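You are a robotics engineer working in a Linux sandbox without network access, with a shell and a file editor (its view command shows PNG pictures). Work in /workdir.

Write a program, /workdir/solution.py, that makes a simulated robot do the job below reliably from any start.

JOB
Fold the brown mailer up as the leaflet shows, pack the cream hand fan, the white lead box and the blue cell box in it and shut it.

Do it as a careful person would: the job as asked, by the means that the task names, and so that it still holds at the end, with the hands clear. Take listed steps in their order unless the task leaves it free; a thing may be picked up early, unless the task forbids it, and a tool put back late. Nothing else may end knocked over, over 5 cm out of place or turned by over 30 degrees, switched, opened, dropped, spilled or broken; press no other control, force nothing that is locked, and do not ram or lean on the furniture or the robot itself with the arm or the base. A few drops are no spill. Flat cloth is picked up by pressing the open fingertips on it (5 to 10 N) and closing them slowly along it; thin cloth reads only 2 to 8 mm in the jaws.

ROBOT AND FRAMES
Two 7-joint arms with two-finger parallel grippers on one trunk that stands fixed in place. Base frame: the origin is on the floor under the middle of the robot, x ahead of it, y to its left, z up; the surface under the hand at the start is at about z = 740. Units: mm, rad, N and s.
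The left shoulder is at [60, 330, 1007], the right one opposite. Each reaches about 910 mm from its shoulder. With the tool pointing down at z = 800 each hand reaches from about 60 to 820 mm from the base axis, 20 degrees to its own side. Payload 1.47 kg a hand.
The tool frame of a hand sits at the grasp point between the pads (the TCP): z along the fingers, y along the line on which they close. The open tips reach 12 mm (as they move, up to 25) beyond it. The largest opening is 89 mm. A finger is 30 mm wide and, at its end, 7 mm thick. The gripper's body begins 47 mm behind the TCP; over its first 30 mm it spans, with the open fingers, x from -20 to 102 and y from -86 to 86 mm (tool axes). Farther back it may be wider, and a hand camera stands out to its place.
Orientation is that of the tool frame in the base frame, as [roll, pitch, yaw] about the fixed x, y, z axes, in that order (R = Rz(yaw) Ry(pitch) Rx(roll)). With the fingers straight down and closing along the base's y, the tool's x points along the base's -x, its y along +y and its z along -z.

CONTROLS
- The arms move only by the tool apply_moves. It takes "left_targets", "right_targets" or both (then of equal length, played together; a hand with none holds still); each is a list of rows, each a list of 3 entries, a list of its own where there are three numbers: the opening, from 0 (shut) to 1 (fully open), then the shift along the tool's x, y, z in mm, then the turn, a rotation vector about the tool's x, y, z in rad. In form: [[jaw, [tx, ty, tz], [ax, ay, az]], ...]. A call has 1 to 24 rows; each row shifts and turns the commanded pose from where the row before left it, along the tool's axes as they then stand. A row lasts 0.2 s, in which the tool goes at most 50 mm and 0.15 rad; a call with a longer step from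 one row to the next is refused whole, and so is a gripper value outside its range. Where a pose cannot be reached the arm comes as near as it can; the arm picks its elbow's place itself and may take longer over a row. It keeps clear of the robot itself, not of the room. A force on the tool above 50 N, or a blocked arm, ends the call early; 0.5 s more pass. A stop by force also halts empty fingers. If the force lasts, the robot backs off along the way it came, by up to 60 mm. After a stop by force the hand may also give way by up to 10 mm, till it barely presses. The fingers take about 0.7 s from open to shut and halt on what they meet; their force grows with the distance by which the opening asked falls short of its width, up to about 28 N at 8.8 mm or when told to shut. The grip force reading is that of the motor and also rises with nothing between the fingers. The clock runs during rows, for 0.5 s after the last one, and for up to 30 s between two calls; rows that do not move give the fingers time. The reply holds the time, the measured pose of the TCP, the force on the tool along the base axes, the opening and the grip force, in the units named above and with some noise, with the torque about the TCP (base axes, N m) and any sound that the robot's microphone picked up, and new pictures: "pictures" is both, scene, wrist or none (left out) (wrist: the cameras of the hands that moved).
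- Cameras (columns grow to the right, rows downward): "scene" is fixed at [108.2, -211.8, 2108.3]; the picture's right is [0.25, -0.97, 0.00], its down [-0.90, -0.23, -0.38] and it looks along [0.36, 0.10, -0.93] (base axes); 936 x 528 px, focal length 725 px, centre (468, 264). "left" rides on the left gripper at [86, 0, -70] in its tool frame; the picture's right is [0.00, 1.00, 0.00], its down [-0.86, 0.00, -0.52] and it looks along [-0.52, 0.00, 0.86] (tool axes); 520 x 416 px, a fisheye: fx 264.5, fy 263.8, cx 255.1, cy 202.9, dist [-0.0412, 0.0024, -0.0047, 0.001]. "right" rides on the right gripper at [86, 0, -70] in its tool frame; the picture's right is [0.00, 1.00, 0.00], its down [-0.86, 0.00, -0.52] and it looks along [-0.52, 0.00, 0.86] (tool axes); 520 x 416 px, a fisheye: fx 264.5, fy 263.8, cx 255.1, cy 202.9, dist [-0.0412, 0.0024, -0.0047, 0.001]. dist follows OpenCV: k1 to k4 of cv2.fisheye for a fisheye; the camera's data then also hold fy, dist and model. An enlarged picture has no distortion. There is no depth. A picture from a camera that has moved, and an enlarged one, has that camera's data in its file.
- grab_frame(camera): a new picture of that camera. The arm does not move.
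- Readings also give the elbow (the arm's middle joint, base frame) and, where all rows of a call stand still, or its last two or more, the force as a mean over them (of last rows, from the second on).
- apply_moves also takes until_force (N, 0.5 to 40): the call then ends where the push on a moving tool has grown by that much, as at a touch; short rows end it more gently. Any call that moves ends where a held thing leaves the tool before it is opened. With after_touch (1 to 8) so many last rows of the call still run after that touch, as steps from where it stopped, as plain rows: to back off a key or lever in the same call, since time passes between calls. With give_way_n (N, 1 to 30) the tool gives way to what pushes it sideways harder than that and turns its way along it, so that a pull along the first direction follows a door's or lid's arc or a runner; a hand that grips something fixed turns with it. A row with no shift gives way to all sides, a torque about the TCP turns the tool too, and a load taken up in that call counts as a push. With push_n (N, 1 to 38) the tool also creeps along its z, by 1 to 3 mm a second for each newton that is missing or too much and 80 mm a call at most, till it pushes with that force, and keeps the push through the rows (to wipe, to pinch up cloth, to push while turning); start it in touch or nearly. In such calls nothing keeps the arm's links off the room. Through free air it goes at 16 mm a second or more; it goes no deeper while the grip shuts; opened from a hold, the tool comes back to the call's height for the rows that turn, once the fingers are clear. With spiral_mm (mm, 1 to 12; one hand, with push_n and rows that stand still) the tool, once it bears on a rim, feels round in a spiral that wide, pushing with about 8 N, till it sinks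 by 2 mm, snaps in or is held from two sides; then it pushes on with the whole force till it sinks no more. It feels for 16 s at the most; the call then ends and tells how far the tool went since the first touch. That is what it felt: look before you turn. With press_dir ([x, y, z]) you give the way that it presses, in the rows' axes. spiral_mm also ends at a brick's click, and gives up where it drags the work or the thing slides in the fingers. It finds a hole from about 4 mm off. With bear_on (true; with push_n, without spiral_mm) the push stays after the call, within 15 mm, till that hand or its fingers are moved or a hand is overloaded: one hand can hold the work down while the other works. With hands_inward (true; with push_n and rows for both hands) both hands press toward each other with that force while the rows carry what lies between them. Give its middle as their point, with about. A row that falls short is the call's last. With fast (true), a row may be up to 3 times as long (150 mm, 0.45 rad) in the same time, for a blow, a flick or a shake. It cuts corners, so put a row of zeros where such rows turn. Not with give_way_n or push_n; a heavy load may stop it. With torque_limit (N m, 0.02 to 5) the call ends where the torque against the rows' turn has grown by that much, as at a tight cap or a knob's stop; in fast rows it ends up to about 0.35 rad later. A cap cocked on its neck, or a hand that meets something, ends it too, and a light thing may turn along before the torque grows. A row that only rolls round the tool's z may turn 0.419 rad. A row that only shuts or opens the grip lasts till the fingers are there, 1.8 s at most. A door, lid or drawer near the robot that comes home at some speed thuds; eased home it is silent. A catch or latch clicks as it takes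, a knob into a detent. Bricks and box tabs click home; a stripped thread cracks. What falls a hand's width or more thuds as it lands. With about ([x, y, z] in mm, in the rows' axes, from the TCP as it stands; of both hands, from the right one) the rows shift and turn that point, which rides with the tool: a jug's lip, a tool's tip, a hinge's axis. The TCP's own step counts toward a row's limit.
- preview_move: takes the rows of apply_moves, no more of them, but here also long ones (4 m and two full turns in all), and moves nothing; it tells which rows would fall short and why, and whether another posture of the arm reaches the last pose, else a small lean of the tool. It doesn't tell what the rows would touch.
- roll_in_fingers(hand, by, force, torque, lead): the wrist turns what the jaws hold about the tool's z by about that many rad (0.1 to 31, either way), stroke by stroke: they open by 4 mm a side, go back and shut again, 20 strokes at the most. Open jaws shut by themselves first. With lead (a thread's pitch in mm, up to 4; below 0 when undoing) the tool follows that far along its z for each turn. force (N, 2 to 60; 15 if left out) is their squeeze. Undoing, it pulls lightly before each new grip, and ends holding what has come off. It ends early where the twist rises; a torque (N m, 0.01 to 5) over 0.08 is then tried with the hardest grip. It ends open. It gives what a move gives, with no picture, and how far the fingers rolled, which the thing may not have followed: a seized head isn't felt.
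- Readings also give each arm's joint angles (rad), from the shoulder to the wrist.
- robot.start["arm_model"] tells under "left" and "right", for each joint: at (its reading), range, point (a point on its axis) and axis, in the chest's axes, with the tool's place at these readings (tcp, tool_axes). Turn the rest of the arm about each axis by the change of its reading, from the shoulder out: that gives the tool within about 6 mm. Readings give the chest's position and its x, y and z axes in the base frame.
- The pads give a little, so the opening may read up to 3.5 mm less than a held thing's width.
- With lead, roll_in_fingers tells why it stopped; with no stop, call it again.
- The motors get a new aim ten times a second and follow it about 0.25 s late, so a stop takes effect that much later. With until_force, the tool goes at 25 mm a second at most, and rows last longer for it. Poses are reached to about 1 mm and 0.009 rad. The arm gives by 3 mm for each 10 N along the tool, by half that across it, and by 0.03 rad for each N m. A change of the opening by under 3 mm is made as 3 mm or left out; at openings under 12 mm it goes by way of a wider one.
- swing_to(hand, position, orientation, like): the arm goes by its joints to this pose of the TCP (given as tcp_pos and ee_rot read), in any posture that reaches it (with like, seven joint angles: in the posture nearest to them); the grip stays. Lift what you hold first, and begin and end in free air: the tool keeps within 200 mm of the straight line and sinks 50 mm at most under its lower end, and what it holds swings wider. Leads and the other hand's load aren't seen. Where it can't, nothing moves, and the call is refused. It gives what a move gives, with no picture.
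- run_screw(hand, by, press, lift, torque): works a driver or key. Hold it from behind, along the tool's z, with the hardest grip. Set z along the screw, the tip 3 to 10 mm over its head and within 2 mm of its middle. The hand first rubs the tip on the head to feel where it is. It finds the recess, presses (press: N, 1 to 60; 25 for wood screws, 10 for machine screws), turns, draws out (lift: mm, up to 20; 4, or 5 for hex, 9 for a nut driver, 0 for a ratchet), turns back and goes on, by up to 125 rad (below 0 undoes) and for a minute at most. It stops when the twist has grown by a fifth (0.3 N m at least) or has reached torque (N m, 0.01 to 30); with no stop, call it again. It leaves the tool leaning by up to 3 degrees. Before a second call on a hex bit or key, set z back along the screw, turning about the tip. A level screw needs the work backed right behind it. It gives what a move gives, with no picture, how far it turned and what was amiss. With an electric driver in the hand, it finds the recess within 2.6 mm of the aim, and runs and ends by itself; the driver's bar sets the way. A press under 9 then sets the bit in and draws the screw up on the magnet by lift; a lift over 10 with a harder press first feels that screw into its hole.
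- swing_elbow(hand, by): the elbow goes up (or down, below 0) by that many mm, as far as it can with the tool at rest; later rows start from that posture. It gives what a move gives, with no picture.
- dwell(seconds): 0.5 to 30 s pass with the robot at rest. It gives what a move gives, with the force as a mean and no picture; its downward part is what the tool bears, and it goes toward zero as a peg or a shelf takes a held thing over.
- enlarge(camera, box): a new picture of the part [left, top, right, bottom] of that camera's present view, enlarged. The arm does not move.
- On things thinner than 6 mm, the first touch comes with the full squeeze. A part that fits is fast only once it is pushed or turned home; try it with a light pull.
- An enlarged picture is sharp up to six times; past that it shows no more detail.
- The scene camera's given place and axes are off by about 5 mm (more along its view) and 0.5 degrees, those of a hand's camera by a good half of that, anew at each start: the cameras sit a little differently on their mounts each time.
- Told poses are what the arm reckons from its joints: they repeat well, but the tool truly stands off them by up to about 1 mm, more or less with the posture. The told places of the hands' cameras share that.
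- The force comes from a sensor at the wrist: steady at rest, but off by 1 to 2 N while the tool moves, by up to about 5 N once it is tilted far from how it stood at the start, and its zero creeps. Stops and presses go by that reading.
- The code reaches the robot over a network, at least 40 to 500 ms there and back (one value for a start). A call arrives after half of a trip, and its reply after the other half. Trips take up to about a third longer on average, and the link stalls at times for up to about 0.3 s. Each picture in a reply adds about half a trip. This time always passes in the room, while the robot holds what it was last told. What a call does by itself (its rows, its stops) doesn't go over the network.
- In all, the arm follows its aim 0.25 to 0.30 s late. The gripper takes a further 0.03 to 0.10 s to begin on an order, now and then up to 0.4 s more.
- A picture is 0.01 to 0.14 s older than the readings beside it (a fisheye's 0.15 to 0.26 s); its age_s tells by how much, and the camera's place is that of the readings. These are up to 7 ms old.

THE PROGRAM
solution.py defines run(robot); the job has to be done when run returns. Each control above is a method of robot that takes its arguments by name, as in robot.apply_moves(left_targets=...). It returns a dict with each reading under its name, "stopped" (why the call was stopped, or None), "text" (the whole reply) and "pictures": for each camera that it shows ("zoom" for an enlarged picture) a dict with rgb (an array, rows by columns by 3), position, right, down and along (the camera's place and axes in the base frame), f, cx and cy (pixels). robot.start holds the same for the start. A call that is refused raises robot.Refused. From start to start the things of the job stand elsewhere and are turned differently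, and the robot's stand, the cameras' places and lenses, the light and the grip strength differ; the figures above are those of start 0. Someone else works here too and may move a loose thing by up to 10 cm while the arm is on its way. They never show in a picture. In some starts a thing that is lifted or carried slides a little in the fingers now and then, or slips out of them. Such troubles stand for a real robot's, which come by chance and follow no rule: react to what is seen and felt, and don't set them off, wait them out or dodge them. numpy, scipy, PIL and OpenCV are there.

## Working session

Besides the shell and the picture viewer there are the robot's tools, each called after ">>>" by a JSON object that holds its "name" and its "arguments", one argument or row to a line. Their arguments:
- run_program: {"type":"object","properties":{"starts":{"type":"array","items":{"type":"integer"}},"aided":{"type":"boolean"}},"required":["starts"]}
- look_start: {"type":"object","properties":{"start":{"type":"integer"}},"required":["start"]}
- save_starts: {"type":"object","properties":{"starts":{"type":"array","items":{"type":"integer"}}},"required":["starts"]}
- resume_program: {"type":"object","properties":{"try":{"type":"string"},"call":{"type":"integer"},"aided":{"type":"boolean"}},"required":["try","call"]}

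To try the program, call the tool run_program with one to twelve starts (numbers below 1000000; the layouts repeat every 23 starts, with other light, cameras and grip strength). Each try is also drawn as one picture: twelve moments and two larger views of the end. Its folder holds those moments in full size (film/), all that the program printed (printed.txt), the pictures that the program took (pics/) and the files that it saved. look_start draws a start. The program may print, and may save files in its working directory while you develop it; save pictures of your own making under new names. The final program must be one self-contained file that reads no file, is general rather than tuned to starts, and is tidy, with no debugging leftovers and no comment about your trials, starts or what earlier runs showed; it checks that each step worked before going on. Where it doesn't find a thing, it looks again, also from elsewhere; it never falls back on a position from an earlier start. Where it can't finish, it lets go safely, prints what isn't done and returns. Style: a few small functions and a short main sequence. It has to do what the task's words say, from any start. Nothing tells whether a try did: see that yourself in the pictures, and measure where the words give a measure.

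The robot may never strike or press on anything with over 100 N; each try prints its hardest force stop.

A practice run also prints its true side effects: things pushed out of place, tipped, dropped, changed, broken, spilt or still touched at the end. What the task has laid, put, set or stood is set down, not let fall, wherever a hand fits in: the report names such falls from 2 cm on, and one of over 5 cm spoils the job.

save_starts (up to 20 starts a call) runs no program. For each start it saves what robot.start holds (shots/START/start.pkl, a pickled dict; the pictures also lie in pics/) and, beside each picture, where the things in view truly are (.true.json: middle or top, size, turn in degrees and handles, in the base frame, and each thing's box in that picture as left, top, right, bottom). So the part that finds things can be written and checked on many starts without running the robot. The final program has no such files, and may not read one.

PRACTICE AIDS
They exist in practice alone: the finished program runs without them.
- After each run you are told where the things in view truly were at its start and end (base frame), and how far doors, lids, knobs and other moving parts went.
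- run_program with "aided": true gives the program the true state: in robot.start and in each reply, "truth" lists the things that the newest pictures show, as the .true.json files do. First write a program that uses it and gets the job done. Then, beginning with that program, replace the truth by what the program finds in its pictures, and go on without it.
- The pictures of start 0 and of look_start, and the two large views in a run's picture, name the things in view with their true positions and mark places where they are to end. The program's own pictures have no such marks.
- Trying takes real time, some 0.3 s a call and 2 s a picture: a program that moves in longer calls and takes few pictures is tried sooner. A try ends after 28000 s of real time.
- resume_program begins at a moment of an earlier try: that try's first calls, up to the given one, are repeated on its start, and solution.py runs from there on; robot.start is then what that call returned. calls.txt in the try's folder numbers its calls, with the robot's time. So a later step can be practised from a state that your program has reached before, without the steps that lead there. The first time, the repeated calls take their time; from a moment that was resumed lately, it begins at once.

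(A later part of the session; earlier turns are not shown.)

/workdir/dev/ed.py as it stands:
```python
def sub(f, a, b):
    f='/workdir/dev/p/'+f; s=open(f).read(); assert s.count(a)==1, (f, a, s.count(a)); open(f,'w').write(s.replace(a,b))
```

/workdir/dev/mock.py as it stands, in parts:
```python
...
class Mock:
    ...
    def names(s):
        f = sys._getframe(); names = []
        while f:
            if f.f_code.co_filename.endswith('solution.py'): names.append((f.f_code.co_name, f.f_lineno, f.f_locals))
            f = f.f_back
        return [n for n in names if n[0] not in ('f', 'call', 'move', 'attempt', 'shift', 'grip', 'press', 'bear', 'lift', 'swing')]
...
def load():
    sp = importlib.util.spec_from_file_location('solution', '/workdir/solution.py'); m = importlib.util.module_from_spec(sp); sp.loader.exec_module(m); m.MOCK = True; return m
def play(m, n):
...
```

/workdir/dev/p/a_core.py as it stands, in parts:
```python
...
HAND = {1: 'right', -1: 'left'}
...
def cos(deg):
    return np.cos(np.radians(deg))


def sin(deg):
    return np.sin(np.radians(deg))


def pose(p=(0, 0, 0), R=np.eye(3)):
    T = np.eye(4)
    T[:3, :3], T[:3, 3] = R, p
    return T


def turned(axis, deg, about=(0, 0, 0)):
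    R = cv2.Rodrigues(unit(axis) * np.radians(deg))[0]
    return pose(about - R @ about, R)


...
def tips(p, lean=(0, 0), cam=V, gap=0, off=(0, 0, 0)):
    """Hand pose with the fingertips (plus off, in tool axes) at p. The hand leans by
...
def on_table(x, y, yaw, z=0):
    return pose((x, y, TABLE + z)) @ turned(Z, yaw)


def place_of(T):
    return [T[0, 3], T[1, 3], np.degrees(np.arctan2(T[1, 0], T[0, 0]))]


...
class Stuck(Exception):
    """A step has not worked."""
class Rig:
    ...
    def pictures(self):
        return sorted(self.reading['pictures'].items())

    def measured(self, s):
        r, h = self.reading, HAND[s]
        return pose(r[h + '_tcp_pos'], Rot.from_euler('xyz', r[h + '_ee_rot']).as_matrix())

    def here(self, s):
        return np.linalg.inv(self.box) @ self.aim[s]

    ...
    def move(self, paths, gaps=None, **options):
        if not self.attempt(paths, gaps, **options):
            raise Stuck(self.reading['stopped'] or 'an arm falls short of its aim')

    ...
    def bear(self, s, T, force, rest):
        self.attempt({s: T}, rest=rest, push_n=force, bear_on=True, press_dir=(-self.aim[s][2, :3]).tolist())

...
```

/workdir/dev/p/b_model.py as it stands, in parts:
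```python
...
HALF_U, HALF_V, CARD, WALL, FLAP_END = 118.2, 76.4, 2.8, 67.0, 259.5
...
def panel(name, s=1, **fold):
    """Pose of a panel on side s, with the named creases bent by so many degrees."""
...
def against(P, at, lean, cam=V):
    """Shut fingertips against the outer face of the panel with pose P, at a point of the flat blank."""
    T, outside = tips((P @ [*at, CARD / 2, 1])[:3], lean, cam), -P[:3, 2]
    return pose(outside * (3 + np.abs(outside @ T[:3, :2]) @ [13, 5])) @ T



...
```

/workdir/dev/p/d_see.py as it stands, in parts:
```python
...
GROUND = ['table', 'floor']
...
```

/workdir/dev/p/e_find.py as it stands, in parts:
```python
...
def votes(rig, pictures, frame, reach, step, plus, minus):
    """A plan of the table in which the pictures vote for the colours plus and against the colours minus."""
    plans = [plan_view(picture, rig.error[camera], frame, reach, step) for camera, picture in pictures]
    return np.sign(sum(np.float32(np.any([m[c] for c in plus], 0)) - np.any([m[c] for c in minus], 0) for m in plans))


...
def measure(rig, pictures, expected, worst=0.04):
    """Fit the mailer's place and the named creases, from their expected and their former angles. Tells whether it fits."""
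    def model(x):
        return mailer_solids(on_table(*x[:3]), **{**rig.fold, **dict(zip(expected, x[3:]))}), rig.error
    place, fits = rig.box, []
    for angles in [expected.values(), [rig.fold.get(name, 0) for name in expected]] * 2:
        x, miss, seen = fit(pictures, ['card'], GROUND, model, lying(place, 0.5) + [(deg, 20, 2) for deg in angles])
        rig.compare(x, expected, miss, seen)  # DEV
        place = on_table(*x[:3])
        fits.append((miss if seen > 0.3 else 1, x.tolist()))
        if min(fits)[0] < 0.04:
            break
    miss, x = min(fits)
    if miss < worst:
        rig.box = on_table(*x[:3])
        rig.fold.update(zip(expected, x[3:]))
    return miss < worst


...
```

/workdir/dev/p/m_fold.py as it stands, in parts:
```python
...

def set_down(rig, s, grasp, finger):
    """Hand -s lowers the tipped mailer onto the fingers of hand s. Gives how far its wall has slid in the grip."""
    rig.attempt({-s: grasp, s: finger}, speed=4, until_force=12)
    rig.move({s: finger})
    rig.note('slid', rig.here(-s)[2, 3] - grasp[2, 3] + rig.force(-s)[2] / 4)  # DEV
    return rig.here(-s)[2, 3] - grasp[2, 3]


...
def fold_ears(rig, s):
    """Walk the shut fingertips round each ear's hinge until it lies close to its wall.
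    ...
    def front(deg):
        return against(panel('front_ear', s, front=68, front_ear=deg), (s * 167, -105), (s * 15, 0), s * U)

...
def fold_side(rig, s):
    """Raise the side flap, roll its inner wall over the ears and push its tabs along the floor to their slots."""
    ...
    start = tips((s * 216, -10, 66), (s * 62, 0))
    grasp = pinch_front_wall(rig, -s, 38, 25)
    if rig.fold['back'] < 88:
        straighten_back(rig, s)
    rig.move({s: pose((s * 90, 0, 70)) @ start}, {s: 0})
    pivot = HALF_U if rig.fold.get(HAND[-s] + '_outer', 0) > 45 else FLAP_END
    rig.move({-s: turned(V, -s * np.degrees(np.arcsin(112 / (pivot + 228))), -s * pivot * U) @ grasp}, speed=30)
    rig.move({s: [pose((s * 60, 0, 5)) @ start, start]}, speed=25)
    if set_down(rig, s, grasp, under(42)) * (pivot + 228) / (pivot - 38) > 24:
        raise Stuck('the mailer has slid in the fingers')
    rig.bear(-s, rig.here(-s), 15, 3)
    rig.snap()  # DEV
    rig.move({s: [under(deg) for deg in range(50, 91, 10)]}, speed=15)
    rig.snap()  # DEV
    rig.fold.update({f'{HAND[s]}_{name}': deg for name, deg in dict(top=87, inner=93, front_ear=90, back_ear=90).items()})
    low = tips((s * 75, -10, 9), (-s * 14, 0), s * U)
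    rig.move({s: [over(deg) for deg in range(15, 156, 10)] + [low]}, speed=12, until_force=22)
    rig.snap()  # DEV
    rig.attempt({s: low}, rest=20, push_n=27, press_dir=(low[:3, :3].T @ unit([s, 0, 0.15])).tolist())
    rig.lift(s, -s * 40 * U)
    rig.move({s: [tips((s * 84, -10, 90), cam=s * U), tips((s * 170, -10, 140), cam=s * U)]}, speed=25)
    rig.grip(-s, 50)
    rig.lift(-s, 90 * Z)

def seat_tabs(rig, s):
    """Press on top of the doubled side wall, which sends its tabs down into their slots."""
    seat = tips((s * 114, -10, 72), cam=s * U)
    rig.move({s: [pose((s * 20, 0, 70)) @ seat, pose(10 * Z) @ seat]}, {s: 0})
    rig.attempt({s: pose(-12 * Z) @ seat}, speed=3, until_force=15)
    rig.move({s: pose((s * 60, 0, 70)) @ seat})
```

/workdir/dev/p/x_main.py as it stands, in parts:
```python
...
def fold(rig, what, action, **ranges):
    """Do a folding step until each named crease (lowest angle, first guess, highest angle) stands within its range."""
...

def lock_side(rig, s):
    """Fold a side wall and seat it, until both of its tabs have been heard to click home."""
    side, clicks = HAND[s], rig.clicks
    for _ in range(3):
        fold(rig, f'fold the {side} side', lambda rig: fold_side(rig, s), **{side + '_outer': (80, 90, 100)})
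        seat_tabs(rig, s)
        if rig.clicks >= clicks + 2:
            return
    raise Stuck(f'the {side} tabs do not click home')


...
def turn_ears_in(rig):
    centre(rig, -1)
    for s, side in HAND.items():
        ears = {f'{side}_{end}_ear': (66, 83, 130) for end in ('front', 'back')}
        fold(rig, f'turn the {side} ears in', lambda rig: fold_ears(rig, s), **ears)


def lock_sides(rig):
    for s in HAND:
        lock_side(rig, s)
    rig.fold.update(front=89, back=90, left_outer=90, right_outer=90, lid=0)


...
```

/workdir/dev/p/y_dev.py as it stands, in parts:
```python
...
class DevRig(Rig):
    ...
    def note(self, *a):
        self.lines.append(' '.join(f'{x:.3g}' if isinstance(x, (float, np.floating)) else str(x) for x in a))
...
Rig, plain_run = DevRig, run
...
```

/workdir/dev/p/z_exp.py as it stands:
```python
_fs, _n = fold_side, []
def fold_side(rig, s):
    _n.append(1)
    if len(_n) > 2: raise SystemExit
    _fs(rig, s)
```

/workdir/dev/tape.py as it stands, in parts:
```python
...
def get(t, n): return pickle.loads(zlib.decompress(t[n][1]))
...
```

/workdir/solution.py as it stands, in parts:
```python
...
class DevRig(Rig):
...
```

```bash
cd /workdir; rm dev/p/z_exp.py; dev/mk; python3 - <<'E'
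import cv2,numpy as np
d='runs/094_start2304/pics/'
rows=[]
for n in (192,219,254):
    l=cv2.imread(d+f'{n}_left.png')[60:290,170:500]; r=cv2.imread(d+f'{n}_right.png')[60:290,20:350]
    rows.append(cv2.resize(np.hstack([l,r]),None,fx=1.8,fy=1.8,interpolation=cv2.INTER_CUBIC))
cv2.imwrite('dev/g1.png',np.vstack(rows))
E
sed -n '160,185p' runs/094_start2304/calls.txt | tr '\n' ';'
```

```text
160 351.6 s apply_moves;161 353.0 s apply_moves;162 355.9 s apply_moves;163 357.6 s apply_moves;164 360.0 s apply_moves;165 361.9 s apply_moves;166 362.9 s apply_moves;167 365.6 s apply_moves;168 368.9 s apply_moves;169 369.8 s apply_moves;170 371.3 s apply_moves;171 375.2 s apply_moves;172 382.0 s apply_moves;173 387.0 s apply_moves;174 388.0 s apply_moves;175 390.1 s apply_moves;176 391.4 s apply_moves;177 392.6 s apply_moves;178 393.9 s apply_moves;179 397.1 s apply_moves;180 398.5 s swing_elbow;181 399.5 s swing_elbow;182 400.9 s apply_moves;183 411.2 s apply_moves;184 412.2 s swing_elbow;185 413.1 s swing_elbow;
```

View /workdir/dev/g1.png

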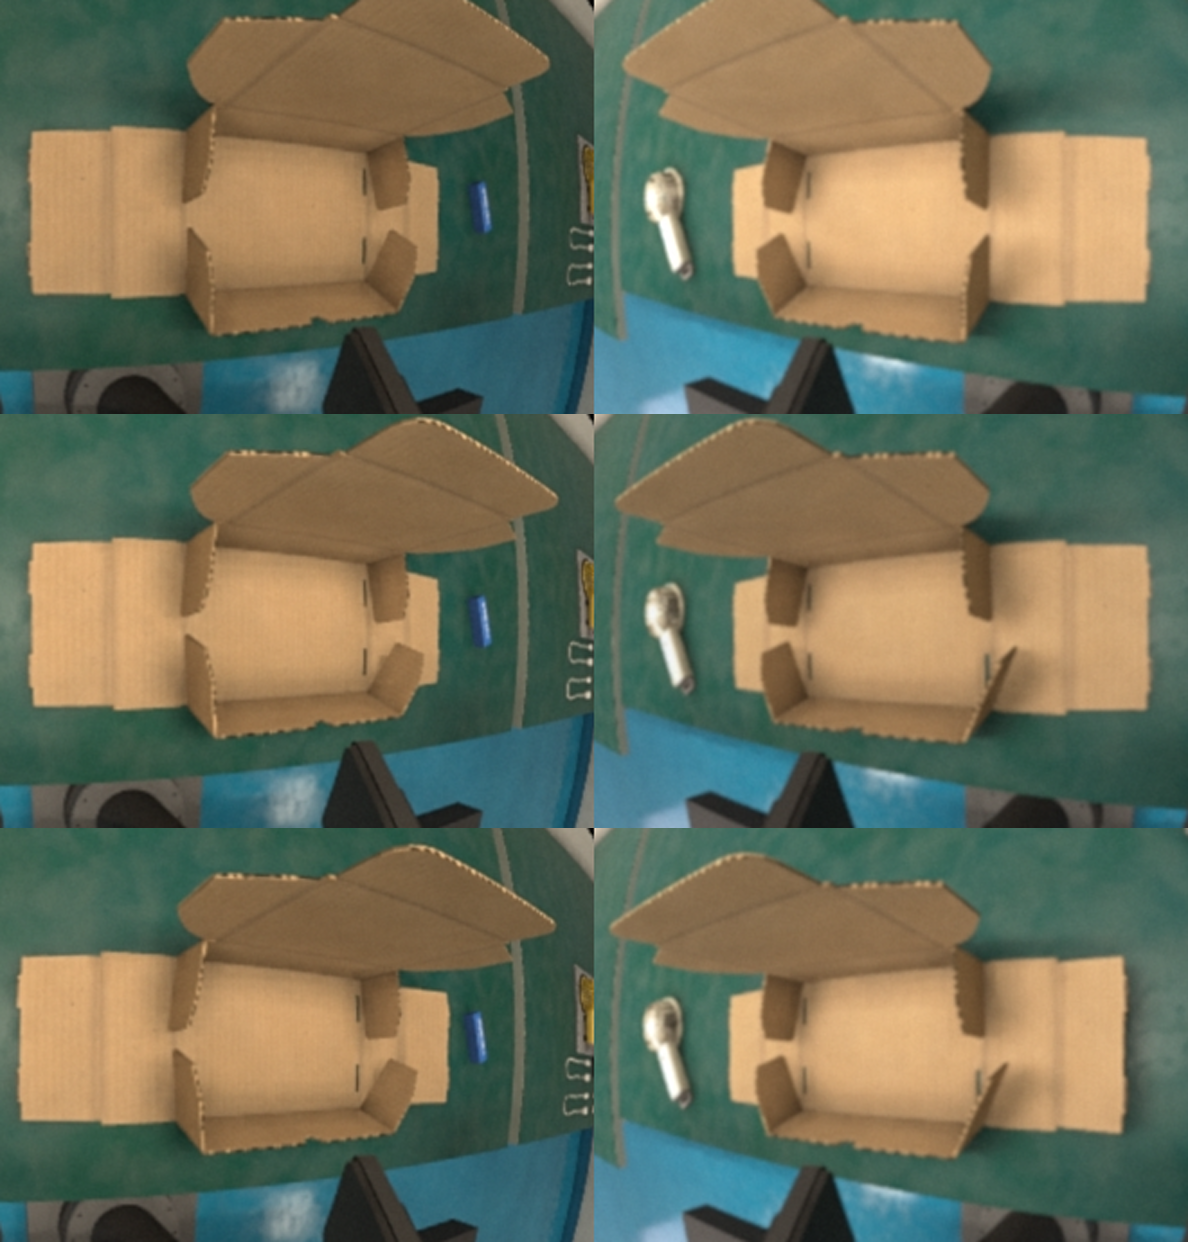

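```bash
cd /workdir; cat > dev/p/z_exp.py <<'E'
def run(robot):
    print(robot.start['text'])
    robot.start['pictures'] = robot.grab_frame(camera='scene')['pictures']
    rig = Rig(robot); s = 1
    rig.truth = {'x': 1}
    grasp = tips((-38, -HALF_V, 42), (-25, 0), -U)
    tip = turned(V, -s * np.degrees(np.arcsin(112 / (FLAP_END + 228))), -s * FLAP_END * U) @ grasp
    rig.box = on_table(*place_of(rig.measured(-1) @ np.linalg.inv(tip)))
    rig.gap = {1: 0, -1: 0}
    def under(deg):
        spin, lean = np.interp(deg, [50, 90], [0, 90]), np.interp(deg, [40, 90], [62, 25])
        return against(panel('outer', s, outer=deg), (s * 228, -10), (s * lean, 0), cos(spin) * V + s * sin(spin) * U)
    def snap():
        rig.snap()
        for k in ('brown mailer', 'brown mailer right inner wall'):
            if k in rig.last: rig.note(k, (np.linalg.inv(rig.box) @ [*rig.last[k]['centre'], 1])[:3])
    start = tips((s * 216, -10, 66), (s * 62, 0))
    try:
        rig.note(np.array(place_of(rig.box)), rig.here(1)[:3, 3]); snap()
        rig.move({s: [pose((s * 60, 0, 5)) @ start, start]}, speed=25, pictures='both'); snap()
        set_down(rig, s, grasp, under(42)); snap()
        rig.bear(-s, rig.here(-s), 15, 3); snap()
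        for deg in range(50, 91, 10):
            rig.move({s: under(deg)}, speed=15); snap()
    finally:
        open('log.txt', 'w').write('\n'.join(rig.lines) + '\n')
E
dev/mk
```

```text
(no output)
```

>>> {"name": "resume_program", "arguments": {
  "try": "094_start2304",
  "call": 166,
  "aided": true
}}

```text
start 2304: the program ran to its end; ended at 380 s after 19 calls; force stops 0; side effects: mailer front is still touched; picture: runs/096_start2304/film.png
truly, at the start (base frame, mm): brown mailer middle [452.0, 93.0, 741.0], turned -78.0 degrees; cream hand fan middle [442.0, 408.0, 761.0], turned -61.0 degrees; brown mailer inside top [456.0, 94.0, 743.0], turned -78.0 degrees; white lead box middle [655.0, -174.0, 750.0], turned -120.0 degrees; blue cell box middle [484.0, -258.0, 751.0], turned -162.0 degrees; brown mailer left outer wall middle [420.0, 242.0, 741.0], turned to 0.0 degrees (shut 90.0, open 0.0); brown mailer left back ear middle [528.0, 262.0, 741.0], turned to 0.0 degrees (shut 90.0, open 0.0); brown mailer left wall top middle [413.0, 279.0, 741.0], turned to 0.0 degrees (shut 90.0, open 0.0); brown mailer left inner wall middle [405.0, 315.0, 741.0], turned to 0.0 degrees (shut 90.0, open 0.0); brown mailer back wall middle [560.0, 116.0, 741.0], turned to -0.0 degrees (shut 90.0, open 0.0); brown mailer left front ear middle [314.0, 217.0, 741.0], turned to -0.0 degrees (shut 90.0, open 0.0); brown mailer front wall middle [344.0, 70.0, 741.0], turned to 0.0 degrees (shut 90.0, open 0.0); brown mailer left lid wing middle [642.0, 269.0, 741.0], turned to 0.0 degrees (shut 90.0, open 0.0); brown mailer lid middle [667.0, 138.0, 741.0], turned to -0.0 degrees (shut 90.0, open 0.0); brown mailer right inner wall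 middle [499.0, -129.0, 741.0], turned to 0.0 degrees (shut 90.0, open 0.0); brown mailer right wall top middle [491.0, -93.0, 741.0], turned to 0.0 degrees (shut 90.0, open 0.0)
truly, at the end (base frame, mm): brown mailer middle [454.0, 7.0, 741.0], turned -88.0 degrees; cream hand fan middle [442.0, 437.0, 761.0], turned -61.0 degrees; brown mailer inside top [458.0, 7.0, 743.0], turned -88.0 degrees; white lead box middle [659.0, -338.0, 750.0], turned -120.0 degrees; blue cell box middle [484.0, -360.0, 751.0], turned -162.0 degrees; brown mailer front wall middle [378.0, 4.0, 775.0], turned to 91.2 degrees (shut 90.0, open 0.0); brown mailer left front ear middle [409.0, 125.0, 774.0], turned to 82.4 degrees (shut 90.0, open 0.0); brown mailer right front ear middle [417.0, -115.0, 774.0], turned to 81.2 degrees (shut 90.0, open 0.0); brown mailer right lid wing middle [557.0, -123.0, 885.0], turned to -0.2 degrees (shut 90.0, open 0.0); brown mailer right back ear middle [505.0, -111.0, 779.0], turned to 82.3 degrees (shut 90.0, open 0.0); brown mailer right outer wall middle [459.0, -145.0, 742.0], turned to 0.2 degrees (shut 90.0, open 0.0); brown mailer right wall top middle [460.0, -183.0, 742.0], turned to 0.1 degrees (shut 90.0, open 0.0); brown mailer left back ear middle [497.0, 128.0, 779.0], turned to 82.1 degrees (shut 90.0, open 0.0); brown mailer left outer wall middle [449.0, 159.0, 742.0], turned to 0.2 degrees (shut 90.0, open 0.0); brown mailer right inner wall middle [462.0, -220.0, 742.0], turned to 0.0 degrees (shut 90.0, open 0.0); brown mailer back wall middle [536.0, 10.0, 775.0], turned to 81.4 degrees (shut 90.0, open 0.0)
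truly, parts that move: brown mailer left outer wall turns from 90 (shut) to 0 (open) degrees: 0 at the start, -0.1 to 1.7 on the way, 0.2 at the end; brown mailer left back ear turns from 90 (shut) to 0 (open) degrees: 0 at the start, -74.7 to 157.5 on the way, 82.1 at the end; brown mailer left wall top turns from 90 (shut) to 0 (open) degrees: 0 at the start, 0 to 5.8 on the way, 0.8 at the end; brown mailer left inner wall turns from 90 (shut) to 0 (open) degrees: 0 at the start, 0 to 5.2 on the way, 0.9 at the end; brown mailer back wall turns from 90 (shut) to 0 (open) degrees: -0 at the start, -0.4 to 161.2 on the way, 81.4 at the end; brown mailer left front ear turns from 90 (shut) to 0 (open) degrees: -0 at the start, -13.6 to 160 on the way, 82.4 at the end; brown mailer front wall turns from 90 (shut) to 0 (open) degrees: 0 at the start, 0 to 141.7 on the way, 91.2 at the end; brown mailer left lid wing turns from 90 (shut) to 0 (open) degrees: 0 at the start, 0 to 1.5 on the way, 1.4 at the end
time: 363.1
left_tcp_pos: [371.9, 73.6, 851.3]
left_ee_rot: [-3.138, 0.656, 1.607]
left_contact_force: [-0.2, 0.7, -0.2]
left_wrist_torque: [0.04, 0.0, 0.05]
left_finger_gap: 3.1
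left_grasp_force: 21.0
left_joint angles: [-0.433, -0.197, 0.925, 2.637, 1.323, 0.733, 1.026]
left_elbow: [53.0, 281.0, 1300.0]
right_tcp_pos: [453.2, -320.8, 887.1]
right_ee_rot: [-2.058, -0.004, 0.034]
right_contact_force: [2.4, -0.4, 0.1]
right_wrist_torque: [0.02, 0.21, 0.32]
right_finger_gap: 0.0
right_grasp_force: 17.8
right_joint angles: [-0.035, 0.288, -0.461, 2.196, 0.969, 1.56, -1.044]
right_elbow: [186.9, -358.0, 1274.9]
left joints allow a turn about the tool's z of: [4.014, -2.094]
chest position: [0.0, -0.0, 1007.0]
chest axes: [[1.0, 0.0001, 0.0], [-0.0001, 1.0, 0.0], [0.0, 0.0, 1.0]]
```

```bash
cd /workdir; cut -c1-200 runs/096_start2304/log.txt; ls runs/096_start2304/pics | grep png | tr '\n' ' '
```

```text
[450.2   8.8 -88.1] [329.6  -8.2 147.1]
   snap d=[-13.2  -0.8   0.1] t15 bw=81 fw=75 lbe=82 lfe=82 rfe=81
brown mailer [-13.2  -0.8  22. ]
brown mailer right inner wall [213.9  -0.5  24. ]
1 t366 run:1295 r[217 -10  66] F[0 2 0] g0
   snap d=[-12.2  -0.8   0.1] t15 bw=81 fw=75 lbe=82 lfe=82 rbe=82 rfe=81
brown mailer [-12.2  -0.8  22. ]
brown mailer right inner wall [213.9  -0.5  25. ]
2 t369 set_down:921 l[-38 -74  53] F[0 0 0] g3 r[208 -10  69] F[1 2 0] g0 !! stopped in row 13 (left hand): the force on the tool changed by asked.; the commanded pose
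3 t370 set_down:922 r[205 -10  69] F[0 2 0] g0
slid 10.6
   snap d=[2.  3.7 0.1] t0 bw=81 fw=90 lbe=82 lfe=82 rbe=82 rfe=81
brown mailer [2.  3.7 2. ]
brown mailer right inner wall [228.1   3.    2. ]
4 t372 run:1297 l[-38 -71  53] F[-3 -3 15] g3
   snap d=[2.  3.7 0.1] t0 bw=81 fw=92 lbe=82 lfe=82 rbe=82 rfe=81
brown mailer [2.  3.7 1. ]
brown mailer right inner wall [228.1   4.    2. ]
5 t373 run:1299 r[195 -10  81] F[0 2 0] g0
   snap d=[2.  3.7 0.1] t0 bw=81 fw=91 lbe=82 lfe=82 rbe=82 rfe=81
brown mailer [2.  3.7 2. ]
brown mailer right inner wall [228.1   4.    2. ]
6 t375 run:1299 r[183 -10  90] F[0 2 0] g0
   snap d=[2.  3.7 0.1] t0 bw=81 fw=91 lbe=82 lfe=82 rbe=82 rfe=81
brown mailer [2.  3.7 2. ]
brown mailer right inner wall [229.1   4.    2. ]
7 t376 run:1299 r[169 -10  99] F[0 1 0] g0
   snap d=[2.  3.7 0.1] t0 bw=81 fw=91 lbe=82 lfe=82 rbe=82 rfe=81
brown mailer [2.  3.7 1. ]
brown mailer right inner wall [229.1   4.    2. ]
8 t378 run:1299 r[153 -10 106] F[ 0  1 -1] g0
   snap d=[2.  3.7 0.1] t0 bw=81 fw=91 lbe=82 lfe=82 rbe=82 rfe=81
brown mailer [2.  3.7 2. ]
brown mailer right inner wall [229.1   4.    2. ]
9 t379 run:1299 r[133 -11 110] F[ 0  1 -1] g0
   snap d=[2.  3.7 0.1] t0 bw=81 fw=91 lbe=82 lfe=82 rbe=82 rfe=81
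brown mailer [2.  3.7 2. ]
brown mailer right inner wall [229.1   4.    2. ]
204_scene.png 205_zoom.png 206_right.png 206_scene.png 207_zoom.png 210_zoom.png 212_zoom.png 214_zoom.png 216_zoom.png 218_zoom.png 220_zoom.png 222_zoom.png 
```

```bash
cd /workdir/dev; python3 - <<'E'
from ed import sub
sub('m_fold.py', '''def set_down(rig, s, grasp, finger):''', '''def set_down(rig, s, grasp, finger, **options):''')
sub('m_fold.py', '''    rig.move({s: finger})
''', '''    rig.move({s: finger}, **options)
''')
sub('m_fold.py', '''    if set_down(rig, s, grasp, under(42)) * (pivot + 228) / (pivot - 38) > 24:
        raise Stuck('the mailer has slid in the fingers')
''', '''    if set_down(rig, s, grasp, under(42), pictures='wrist') * (pivot + 228) / (pivot - 38) > 24:
        raise Stuck('the mailer has slid in the fingers')
    rig.note('flap', votes(rig, rig.pictures(), rig.box @ pose(s * 226 * U), 24, 2, ['card'], GROUND).mean())  # DEV
    if votes(rig, rig.pictures(), rig.box @ pose(s * 226 * U), 24, 2, ['card'], GROUND).mean() > 0.3:
        raise Stuck('the side flap is not on the fingers')
''')
sub('m_fold.py', '''    rig.fold.update({f'{HAND[s]}_{name}': deg for name, deg in dict(top=87, inner=93, front_ear=90, back_ear=90).items()})
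''', '')
sub('m_fold.py', '''        return against(panel('front_ear', s, front=68, front_ear=deg), (s * 167, -105), (s * 15, 0), s * U)''',
'''        ear = panel('front_ear', s, front=max(68, rig.fold['front'] - 5), front_ear=deg)
        return against(ear, (s * 167, -105), (s * 15, 0), s * U)''')
sub('x_main.py', '''def lock_side(rig, s):
    """Fold a side wall and seat it, until both of its tabs have been heard to click home."""
    side, clicks = HAND[s], rig.clicks
    for _ in range(3):
        fold(rig, f'fold the {side} side', lambda rig: fold_side(rig, s), **{side + '_outer': (80, 90, 100)})
        seat_tabs(rig, s)
        if rig.clicks >= clicks + 2:
            return
    raise Stuck(f'the {side} tabs do not click home')
''', '''def on_side(s, **creases):
    return {f'{HAND[s]}_{name}': value for name, value in creases.items()}


def turn_ears(rig, s):
    """Turn a side's ears in, unless they are out of the rising flap's way already."""
    ears = on_side(s, front_ear=(70, 83, 130), back_ear=(70, 83, 130))
    if any(rig.fold.get(name, 0) < low for name, (low, _, _) in ears.items()):
        fold(rig, f'turn the {HAND[s]} ears in', lambda rig: fold_ears(rig, s), **ears)


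def lock_side(rig, s):
    """Fold a side wall and seat it, until both of its tabs have been heard to click home."""
    def roll_in(rig):
        if rig.fold.get(HAND[s] + '_outer', 0) < 25:
            turn_ears(rig, s)
        fold_side(rig, s)

    clicks, hidden = rig.clicks, (-180, 90, 180)
    ranges = on_side(s, outer=(80, 90, 100), top=hidden, inner=hidden, front_ear=hidden, back_ear=hidden)
    for _ in range(3):
        fold(rig, f'fold the {HAND[s]} side', roll_in, **ranges)
        seat_tabs(rig, s)
        if rig.clicks >= clicks + 2:
            return rig.fold.update(dict.fromkeys(ranges, 90))
    raise Stuck(f'the {HAND[s]} tabs do not click home')
''')
sub('x_main.py', '''    for s, side in HAND.items():
        ears = {f'{side}_{end}_ear': (66, 83, 130) for end in ('front', 'back')}
        fold(rig, f'turn the {side} ears in', lambda rig: fold_ears(rig, s), **ears)
''', '''    for s in HAND:
        turn_ears(rig, s)
''')
sub('x_main.py', "rig.fold.update(front=89, back=90, left_outer=90, right_outer=90, lid=0)", "rig.fold.update(front=89, back=90, lid=0)")
E
cd ..; grep -h -A14 "== turn the" runs/0[789]*/log.txt | grep -c . ; grep -h -E "^LOOK.* (rfe|lfe)=[0-9]+ (rbe|lbe)=[0-9]+ \|" runs/0[789]*/log.txt | sed -E 's/.* miss ([0-9.]+) .* ([rl])fe=([0-9]+) .be=([0-9]+) \|.*/\3 \4/' | sort -n | awk '{printf "%s/%s ", $1,$2}' | cut -c1-500; echo;  grep -h -E "^LOOK.* (rfe|lfe)=[0-9]+ (rbe|lbe)=[0-9]+ \|" runs/0[789]*/log.txt | sed -E 's/.* miss ([0-9.]+) .* ([rl])fe=([0-9]+) .be=([0-9]+) \|.*/\4/' | sort -n | head -12 | tr '\n' ' '; cat dev/tape.py | head -30
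```

```text
1135
65/86 72/79 74/83 74/83 76/82 76/85 77/76 77/78 77/81 77/83 77/87 78/78 78/79 78/83 78/83 78/86 78/88 79/82 79/86 80/81 80/82 80/83 80/83 80/83 80/86 81/71 81/78 81/82 81/83 81/83 81/84 82/71 82/75 82/75 82/79 82/79 82/79 82/79 82/82 82/83 82/83 82/84 82/85 82/89 83/79 83/80 83/80 83/80 83/80 83/83 83/83 83/83 83/83 83/83 83/83 83/85 84/74 84/76 84/78 84/83 84/83 84/84 84/86 85/82 85/83 85/83 85/83 86/78 86/83 86/83 86/84 86/88 86/88 86/88 87/82 87/83 87/83 87/83 87/83 87/83 88/73 88/83 89/83 89

71 71 73 74 75 75 76 76 78 78 78 78 import pickle, zlib, glob, numpy as np
from scipy.spatial.transform import Rotation as Rot
np.set_printoptions(precision=1, suppress=True, linewidth=200)
def load(run):
    f = sorted(glob.glob(f'/workdir/runs/{run}*/tape.pkl'))[0]
    return pickle.load(open(f, 'rb'))
def get(t, n): return pickle.loads(zlib.decompress(t[n][1]))
def hand(t, n, h):
    while h + '_tcp_pos' not in get(t, n): n -= 1
    r = get(t, n); T = np.eye(4); T[:3, :3] = Rot.from_euler('xyz', r[h + '_ee_rot']).as_matrix(); T[:3, 3] = r[h + '_tcp_pos']
    return T, r[h + '_finger_gap'], r[h + '_joint angles']
def proj(c, P):
    d = np.asarray(P, float) - c['position']; x, y, z = d @ c['right'], d @ c['down'], d @ c['along']
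    if 'dist' in c and c.get('model') == 'fisheye':
        r = np.hypot(x, y) + 1e-9; th = np.arctan2(r, z); k = c['dist']
        m = th * (1 + k[0] * th**2 + k[1] * th**4 + k[2] * th**6 + k[3] * th**8) / r
        return np.stack([c['cx'] + c['f'] * m * x, c['cy'] + c['fy'] * m * y], -1)
    return np.stack([c['cx'] + c['f'] * x / z, c['cy'] + c['f'] * y / z], -1)
```

```bash
cd /workdir/dev; mv p/z_exp.py z_exp_side.py; python3 - <<'E'
from ed import sub
sub('x_main.py', "front_ear=(70, 83, 130), back_ear=(70, 83, 130)", "front_ear=(66, 83, 130), back_ear=(66, 83, 130)")
sub('e_find.py', '''        if min(fits)[0] < 0.04:
            break
''', '''        if min(fits)[0] < (0.04 if len(fits) > 1 else 0.015):
            break
''')
E
cd ..; dev/mk; cat > dev/replay.py <<'E'
# replay.py RUNDIR REGEX [last step]: the present program on an old tape
import sys,re,pickle,zlib,importlib.util,time
sp=importlib.util.spec_from_file_location('solution','/workdir/solution.py'); m=importlib.util.module_from_spec(sp); sp.loader.exec_module(m); m.MOCK=True
L=pickle.load(open(f'/workdir/runs/{sys.argv[1]}/tape.pkl','rb'))
class R:
    class Refused(Exception): pass
    start=pickle.loads(zlib.decompress(L[0][1])); i=0
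    def __getattr__(s,name):
        def f(**a):
            R.i+=1; n,b=L[R.i]; assert n==name,(R.i,n,name); return pickle.loads(zlib.decompress(b))
        return f
if len(sys.argv)>3:
    def stop(rig): raise SystemExit
    setattr(m,sys.argv[3],stop)
t=time.process_time()
try: m.run(R())
except BaseException as e: print(repr(e))
print(sys.argv[1],f'{time.process_time()-t:.0f}s cpu')
for l in m.DevRig.me.lines:
    if re.search(sys.argv[2],l): print(re.sub(r'LOOK \[.*?\] ','',l)[:215])
E
for d in 090_start16 090_start17 090_start19 090_start20 092_start18 095_start2304; do echo $d; done | OMP_NUM_THREADS=1 xargs -P2 -I{} sh -c "python3 dev/replay.py {} 'LOOK.* [rl]o=.*\|' pack_items > /tmp/{}.txt 2>&1"; cat /tmp/09*_start*.txt | grep -v -E "^\[|SystemExit"
```

```text
Trouble in trying to turn the right ears in: stopped in row 3 (right hand): the force on the tool passed its limit at 50 N (the readings are from after the stop); the commanded pose is now the measured one
090_start16 26s cpu
moved [11.3  3.3 -0.6] miss 0.006 seen 0.98 l=-0 f=89 b=86 ro=90 rt=90 ri=90 rfe=90 rbe=90 | true d=[-0.1 -1.1 -0.4] t0 lfe=82 rbe=90 rfe=90 riw=101 row=90 rwt=79
moved [-6.1  0.8  1.1] miss 0.005 seen 0.97 l=1 f=91 b=87 lo=91 lt=90 li=90 lfe=90 lbe=90 | true d=[ 0.1  1.2 -0.5] t0 lfe=90 liw=100 low=90 lwt=79 rfe=90 riw=92 row=90 rwt=88
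090_start17 23s cpu
moved [ 4.   1.9 -0.3] miss 0.008 seen 0.99 l=-1 f=89 b=88 ro=88 rt=94 ri=93 rfe=90 rbe=90 | true d=[ 0.9  0.4 -0.5] t0 lbe=82 lfe=81 rbe=90 rfe=90 riw=101 row=90 rwt=79
moved [-2.9  1.   0.2] miss 0.006 seen 0.98 l=-0 f=90 b=88 lo=90 lt=97 li=89 lfe=90 lbe=90 | true d=[-0.2  0.5 -0.7] t0 lfe=90 liw=100 low=90 lwt=79 rfe=90 riw=93 row=90 rwt=86
090_start19 21s cpu
moved [13.5  0.2 -1.1] miss 0.009 seen 0.98 l=-3 f=89 b=90 ro=87 rt=90 ri=90 rfe=90 rbe=90 | true d=[ 0.4 -0.5 -0. ] t0 lfe=82 rbe=90 rfe=90 riw=101 row=90 rwt=78
moved [-3.4  1.6  0.5] miss 0.007 seen 0.98 l=-2 f=89 b=90 lo=90 lt=90 li=90 lfe=90 lbe=90 | true d=[-1.2  0.8  0.5] t0 lfe=90 liw=100 low=90 lwt=79 rfe=90 riw=90 row=90 rwt=89
Trouble in trying to turn the right ears in: stopped in row 3 (right hand): the force on the tool passed its limit at 50 N (the readings are from after the stop); the commanded pose is now the measured one
090_start20 25s cpu
moved [ 2.9  1.  -0.4] miss 0.011 seen 0.99 l=-1 f=85 b=88 ro=88 rt=77 ri=90 rfe=87 rbe=90 | true d=[ 1.   0.4 -0.5] t0 lbe=83 lfe=82 rbe=90 rfe=90 riw=100 row=90 rwt=79
moved [-3.6  1.4  0.8] miss 0.008 seen 0.98 l=-1 f=90 b=89 lo=89 lt=94 li=90 lfe=90 lbe=90 | true d=[ 0.6  0.1 -0.3] t0 lfe=90 liw=101 low=90 lwt=79 rfe=90 riw=93 row=90 rwt=86
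Trouble in trying to raise the front wall: an arm falls short of its aim
092_start18 39s cpu
moved [ 9.7  2.2 -0.6] miss 0.028 seen 0.97 l=-2 f=90 b=88 ro=91 rt=90 ri=90 rfe=90 rbe=90 | true d=[ 0.1  1.2 -0.5] t0 lfe=82 rbe=90 rfe=90 riw=100 row=90 rwt=79
moved [ 9.8  2.2 -0.6] miss 0.037 seen 0.97 l=-3 f=90 b=88 ro=-108 rt=0 ri=0 rfe=82 rbe=85 | true d=[-0.1  1.2 -0.5] t0 lfe=82 rbe=90 rfe=90 riw=100 row=90 rwt=79
moved [-9.  -2.7  1. ] miss 0.030 seen 0.97 l=3 f=93 b=85 lo=92 lt=95 li=92 lfe=90 lbe=90 | true d=[ 0.2  4.9 -0.5] t0 lfe=90 liw=101 low=90 lwt=78 rfe=90 riw=94 row=90 rwt=86
moved [-9.7 -2.5  1.1] miss 0.050 seen 0.97 l=2 f=93 b=86 lo=-104 lt=0 li=0 lfe=83 lbe=85 | true d=[ 0.8  4.6 -0.6] t0 lfe=90 liw=101 low=90 lwt=78 rfe=90 riw=94 row=90 rwt=86
095_start2304 24s cpu
moved [14.   3.  -0.7] miss 0.008 seen 0.98 l=-2 f=85 b=88 ro=90 rt=91 ri=90 rfe=90 rbe=90 | true d=[ 0.8 -0.8 -0.1] t0 lfe=81 rbe=90 rfe=90 riw=100 row=90 rwt=79
moved [-15.6   1.7   0.7] miss 0.007 seen 0.97 l=-1 f=90 b=89 lo=90 lt=90 li=90 lfe=90 lbe=90 | true d=[ 0.4 -0.2  0.2] t0 lbe=90 lfe=90 liw=100 low=90 lwt=79 rfe=90 rwt=86
```

```bash
cd /workdir; ls dev dev/p dev/old; wc -l dev/p/*.py solution.py; cat dev/mk dev/final
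```

```text
dev:
blank.png
blankview.py
c1.py
c2.py
col.py
cut
ds.pkl
ds.py
e1.py
e2.py
e3.py
e4.py
e5.py
e6.py
e7.py
e8.py
ed.py
ends.png
ends.py
final
flips.py
forces.py
g1.png
g2.png
gist
gripview.py
handview.py
hold.py
jn.py
jv.py
kin_test.py
layout.py
leaf.png
lg
lib0.py
lidsim
m_fold_keep.py
minisim.py
mk
mk.sh
mock.py
msim.py
off.py
old
orthos.png
orthos.py
p
poses.pkl
pr
replay.py
rp
scenes0.png
scenes1.png
scenes2.png
scenes3.png
scenes_rest.png
sheet.png
sheet.py
steps.pkl
study.py
study2.py
study3.py
study4.py
study5.py
study6.py
survey.py
t1.py
t10.py
t2.py
t9.py
tape.py
v1.py
v2.py
v3.py
v4.py
v5.py
v6.py
vt.py
z_exp_side.py

dev/old:
final_a.py
p035
p040
p044
p048
p053
p054
p056
p081
p086
p092

dev/p:
a_core.py
b_model.py
d_see.py
e_find.py
k_items.py
m_fold.py
n_lid.py
x_main.py
y_dev.py
   251 dev/p/a_core.py
    66 dev/p/b_model.py
   128 dev/p/d_see.py
   187 dev/p/e_find.py
   151 dev/p/k_items.py
   255 dev/p/m_fold.py
    86 dev/p/n_lid.py
   100 dev/p/x_main.py
    70 dev/p/y_dev.py
  1294 solution.py
  2588 total
#!/bin/bash
cat /workdir/dev/p/*.py > /workdir/solution.py && python3 -m py_compile /workdir/solution.py
#!/bin/bash
# final : the program without the development aids
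cd /workdir; cat $(ls dev/p/*.py | grep -v -E "y_dev|z_exp") | grep -v "# DEV" | python3 -c "
import sys,re
open('solution.py','w').write(re.sub(r'\n{4,}', '\n\n\n', sys.stdin.read()))"; python3 -m py_compile solution.py; wc solution.py
```

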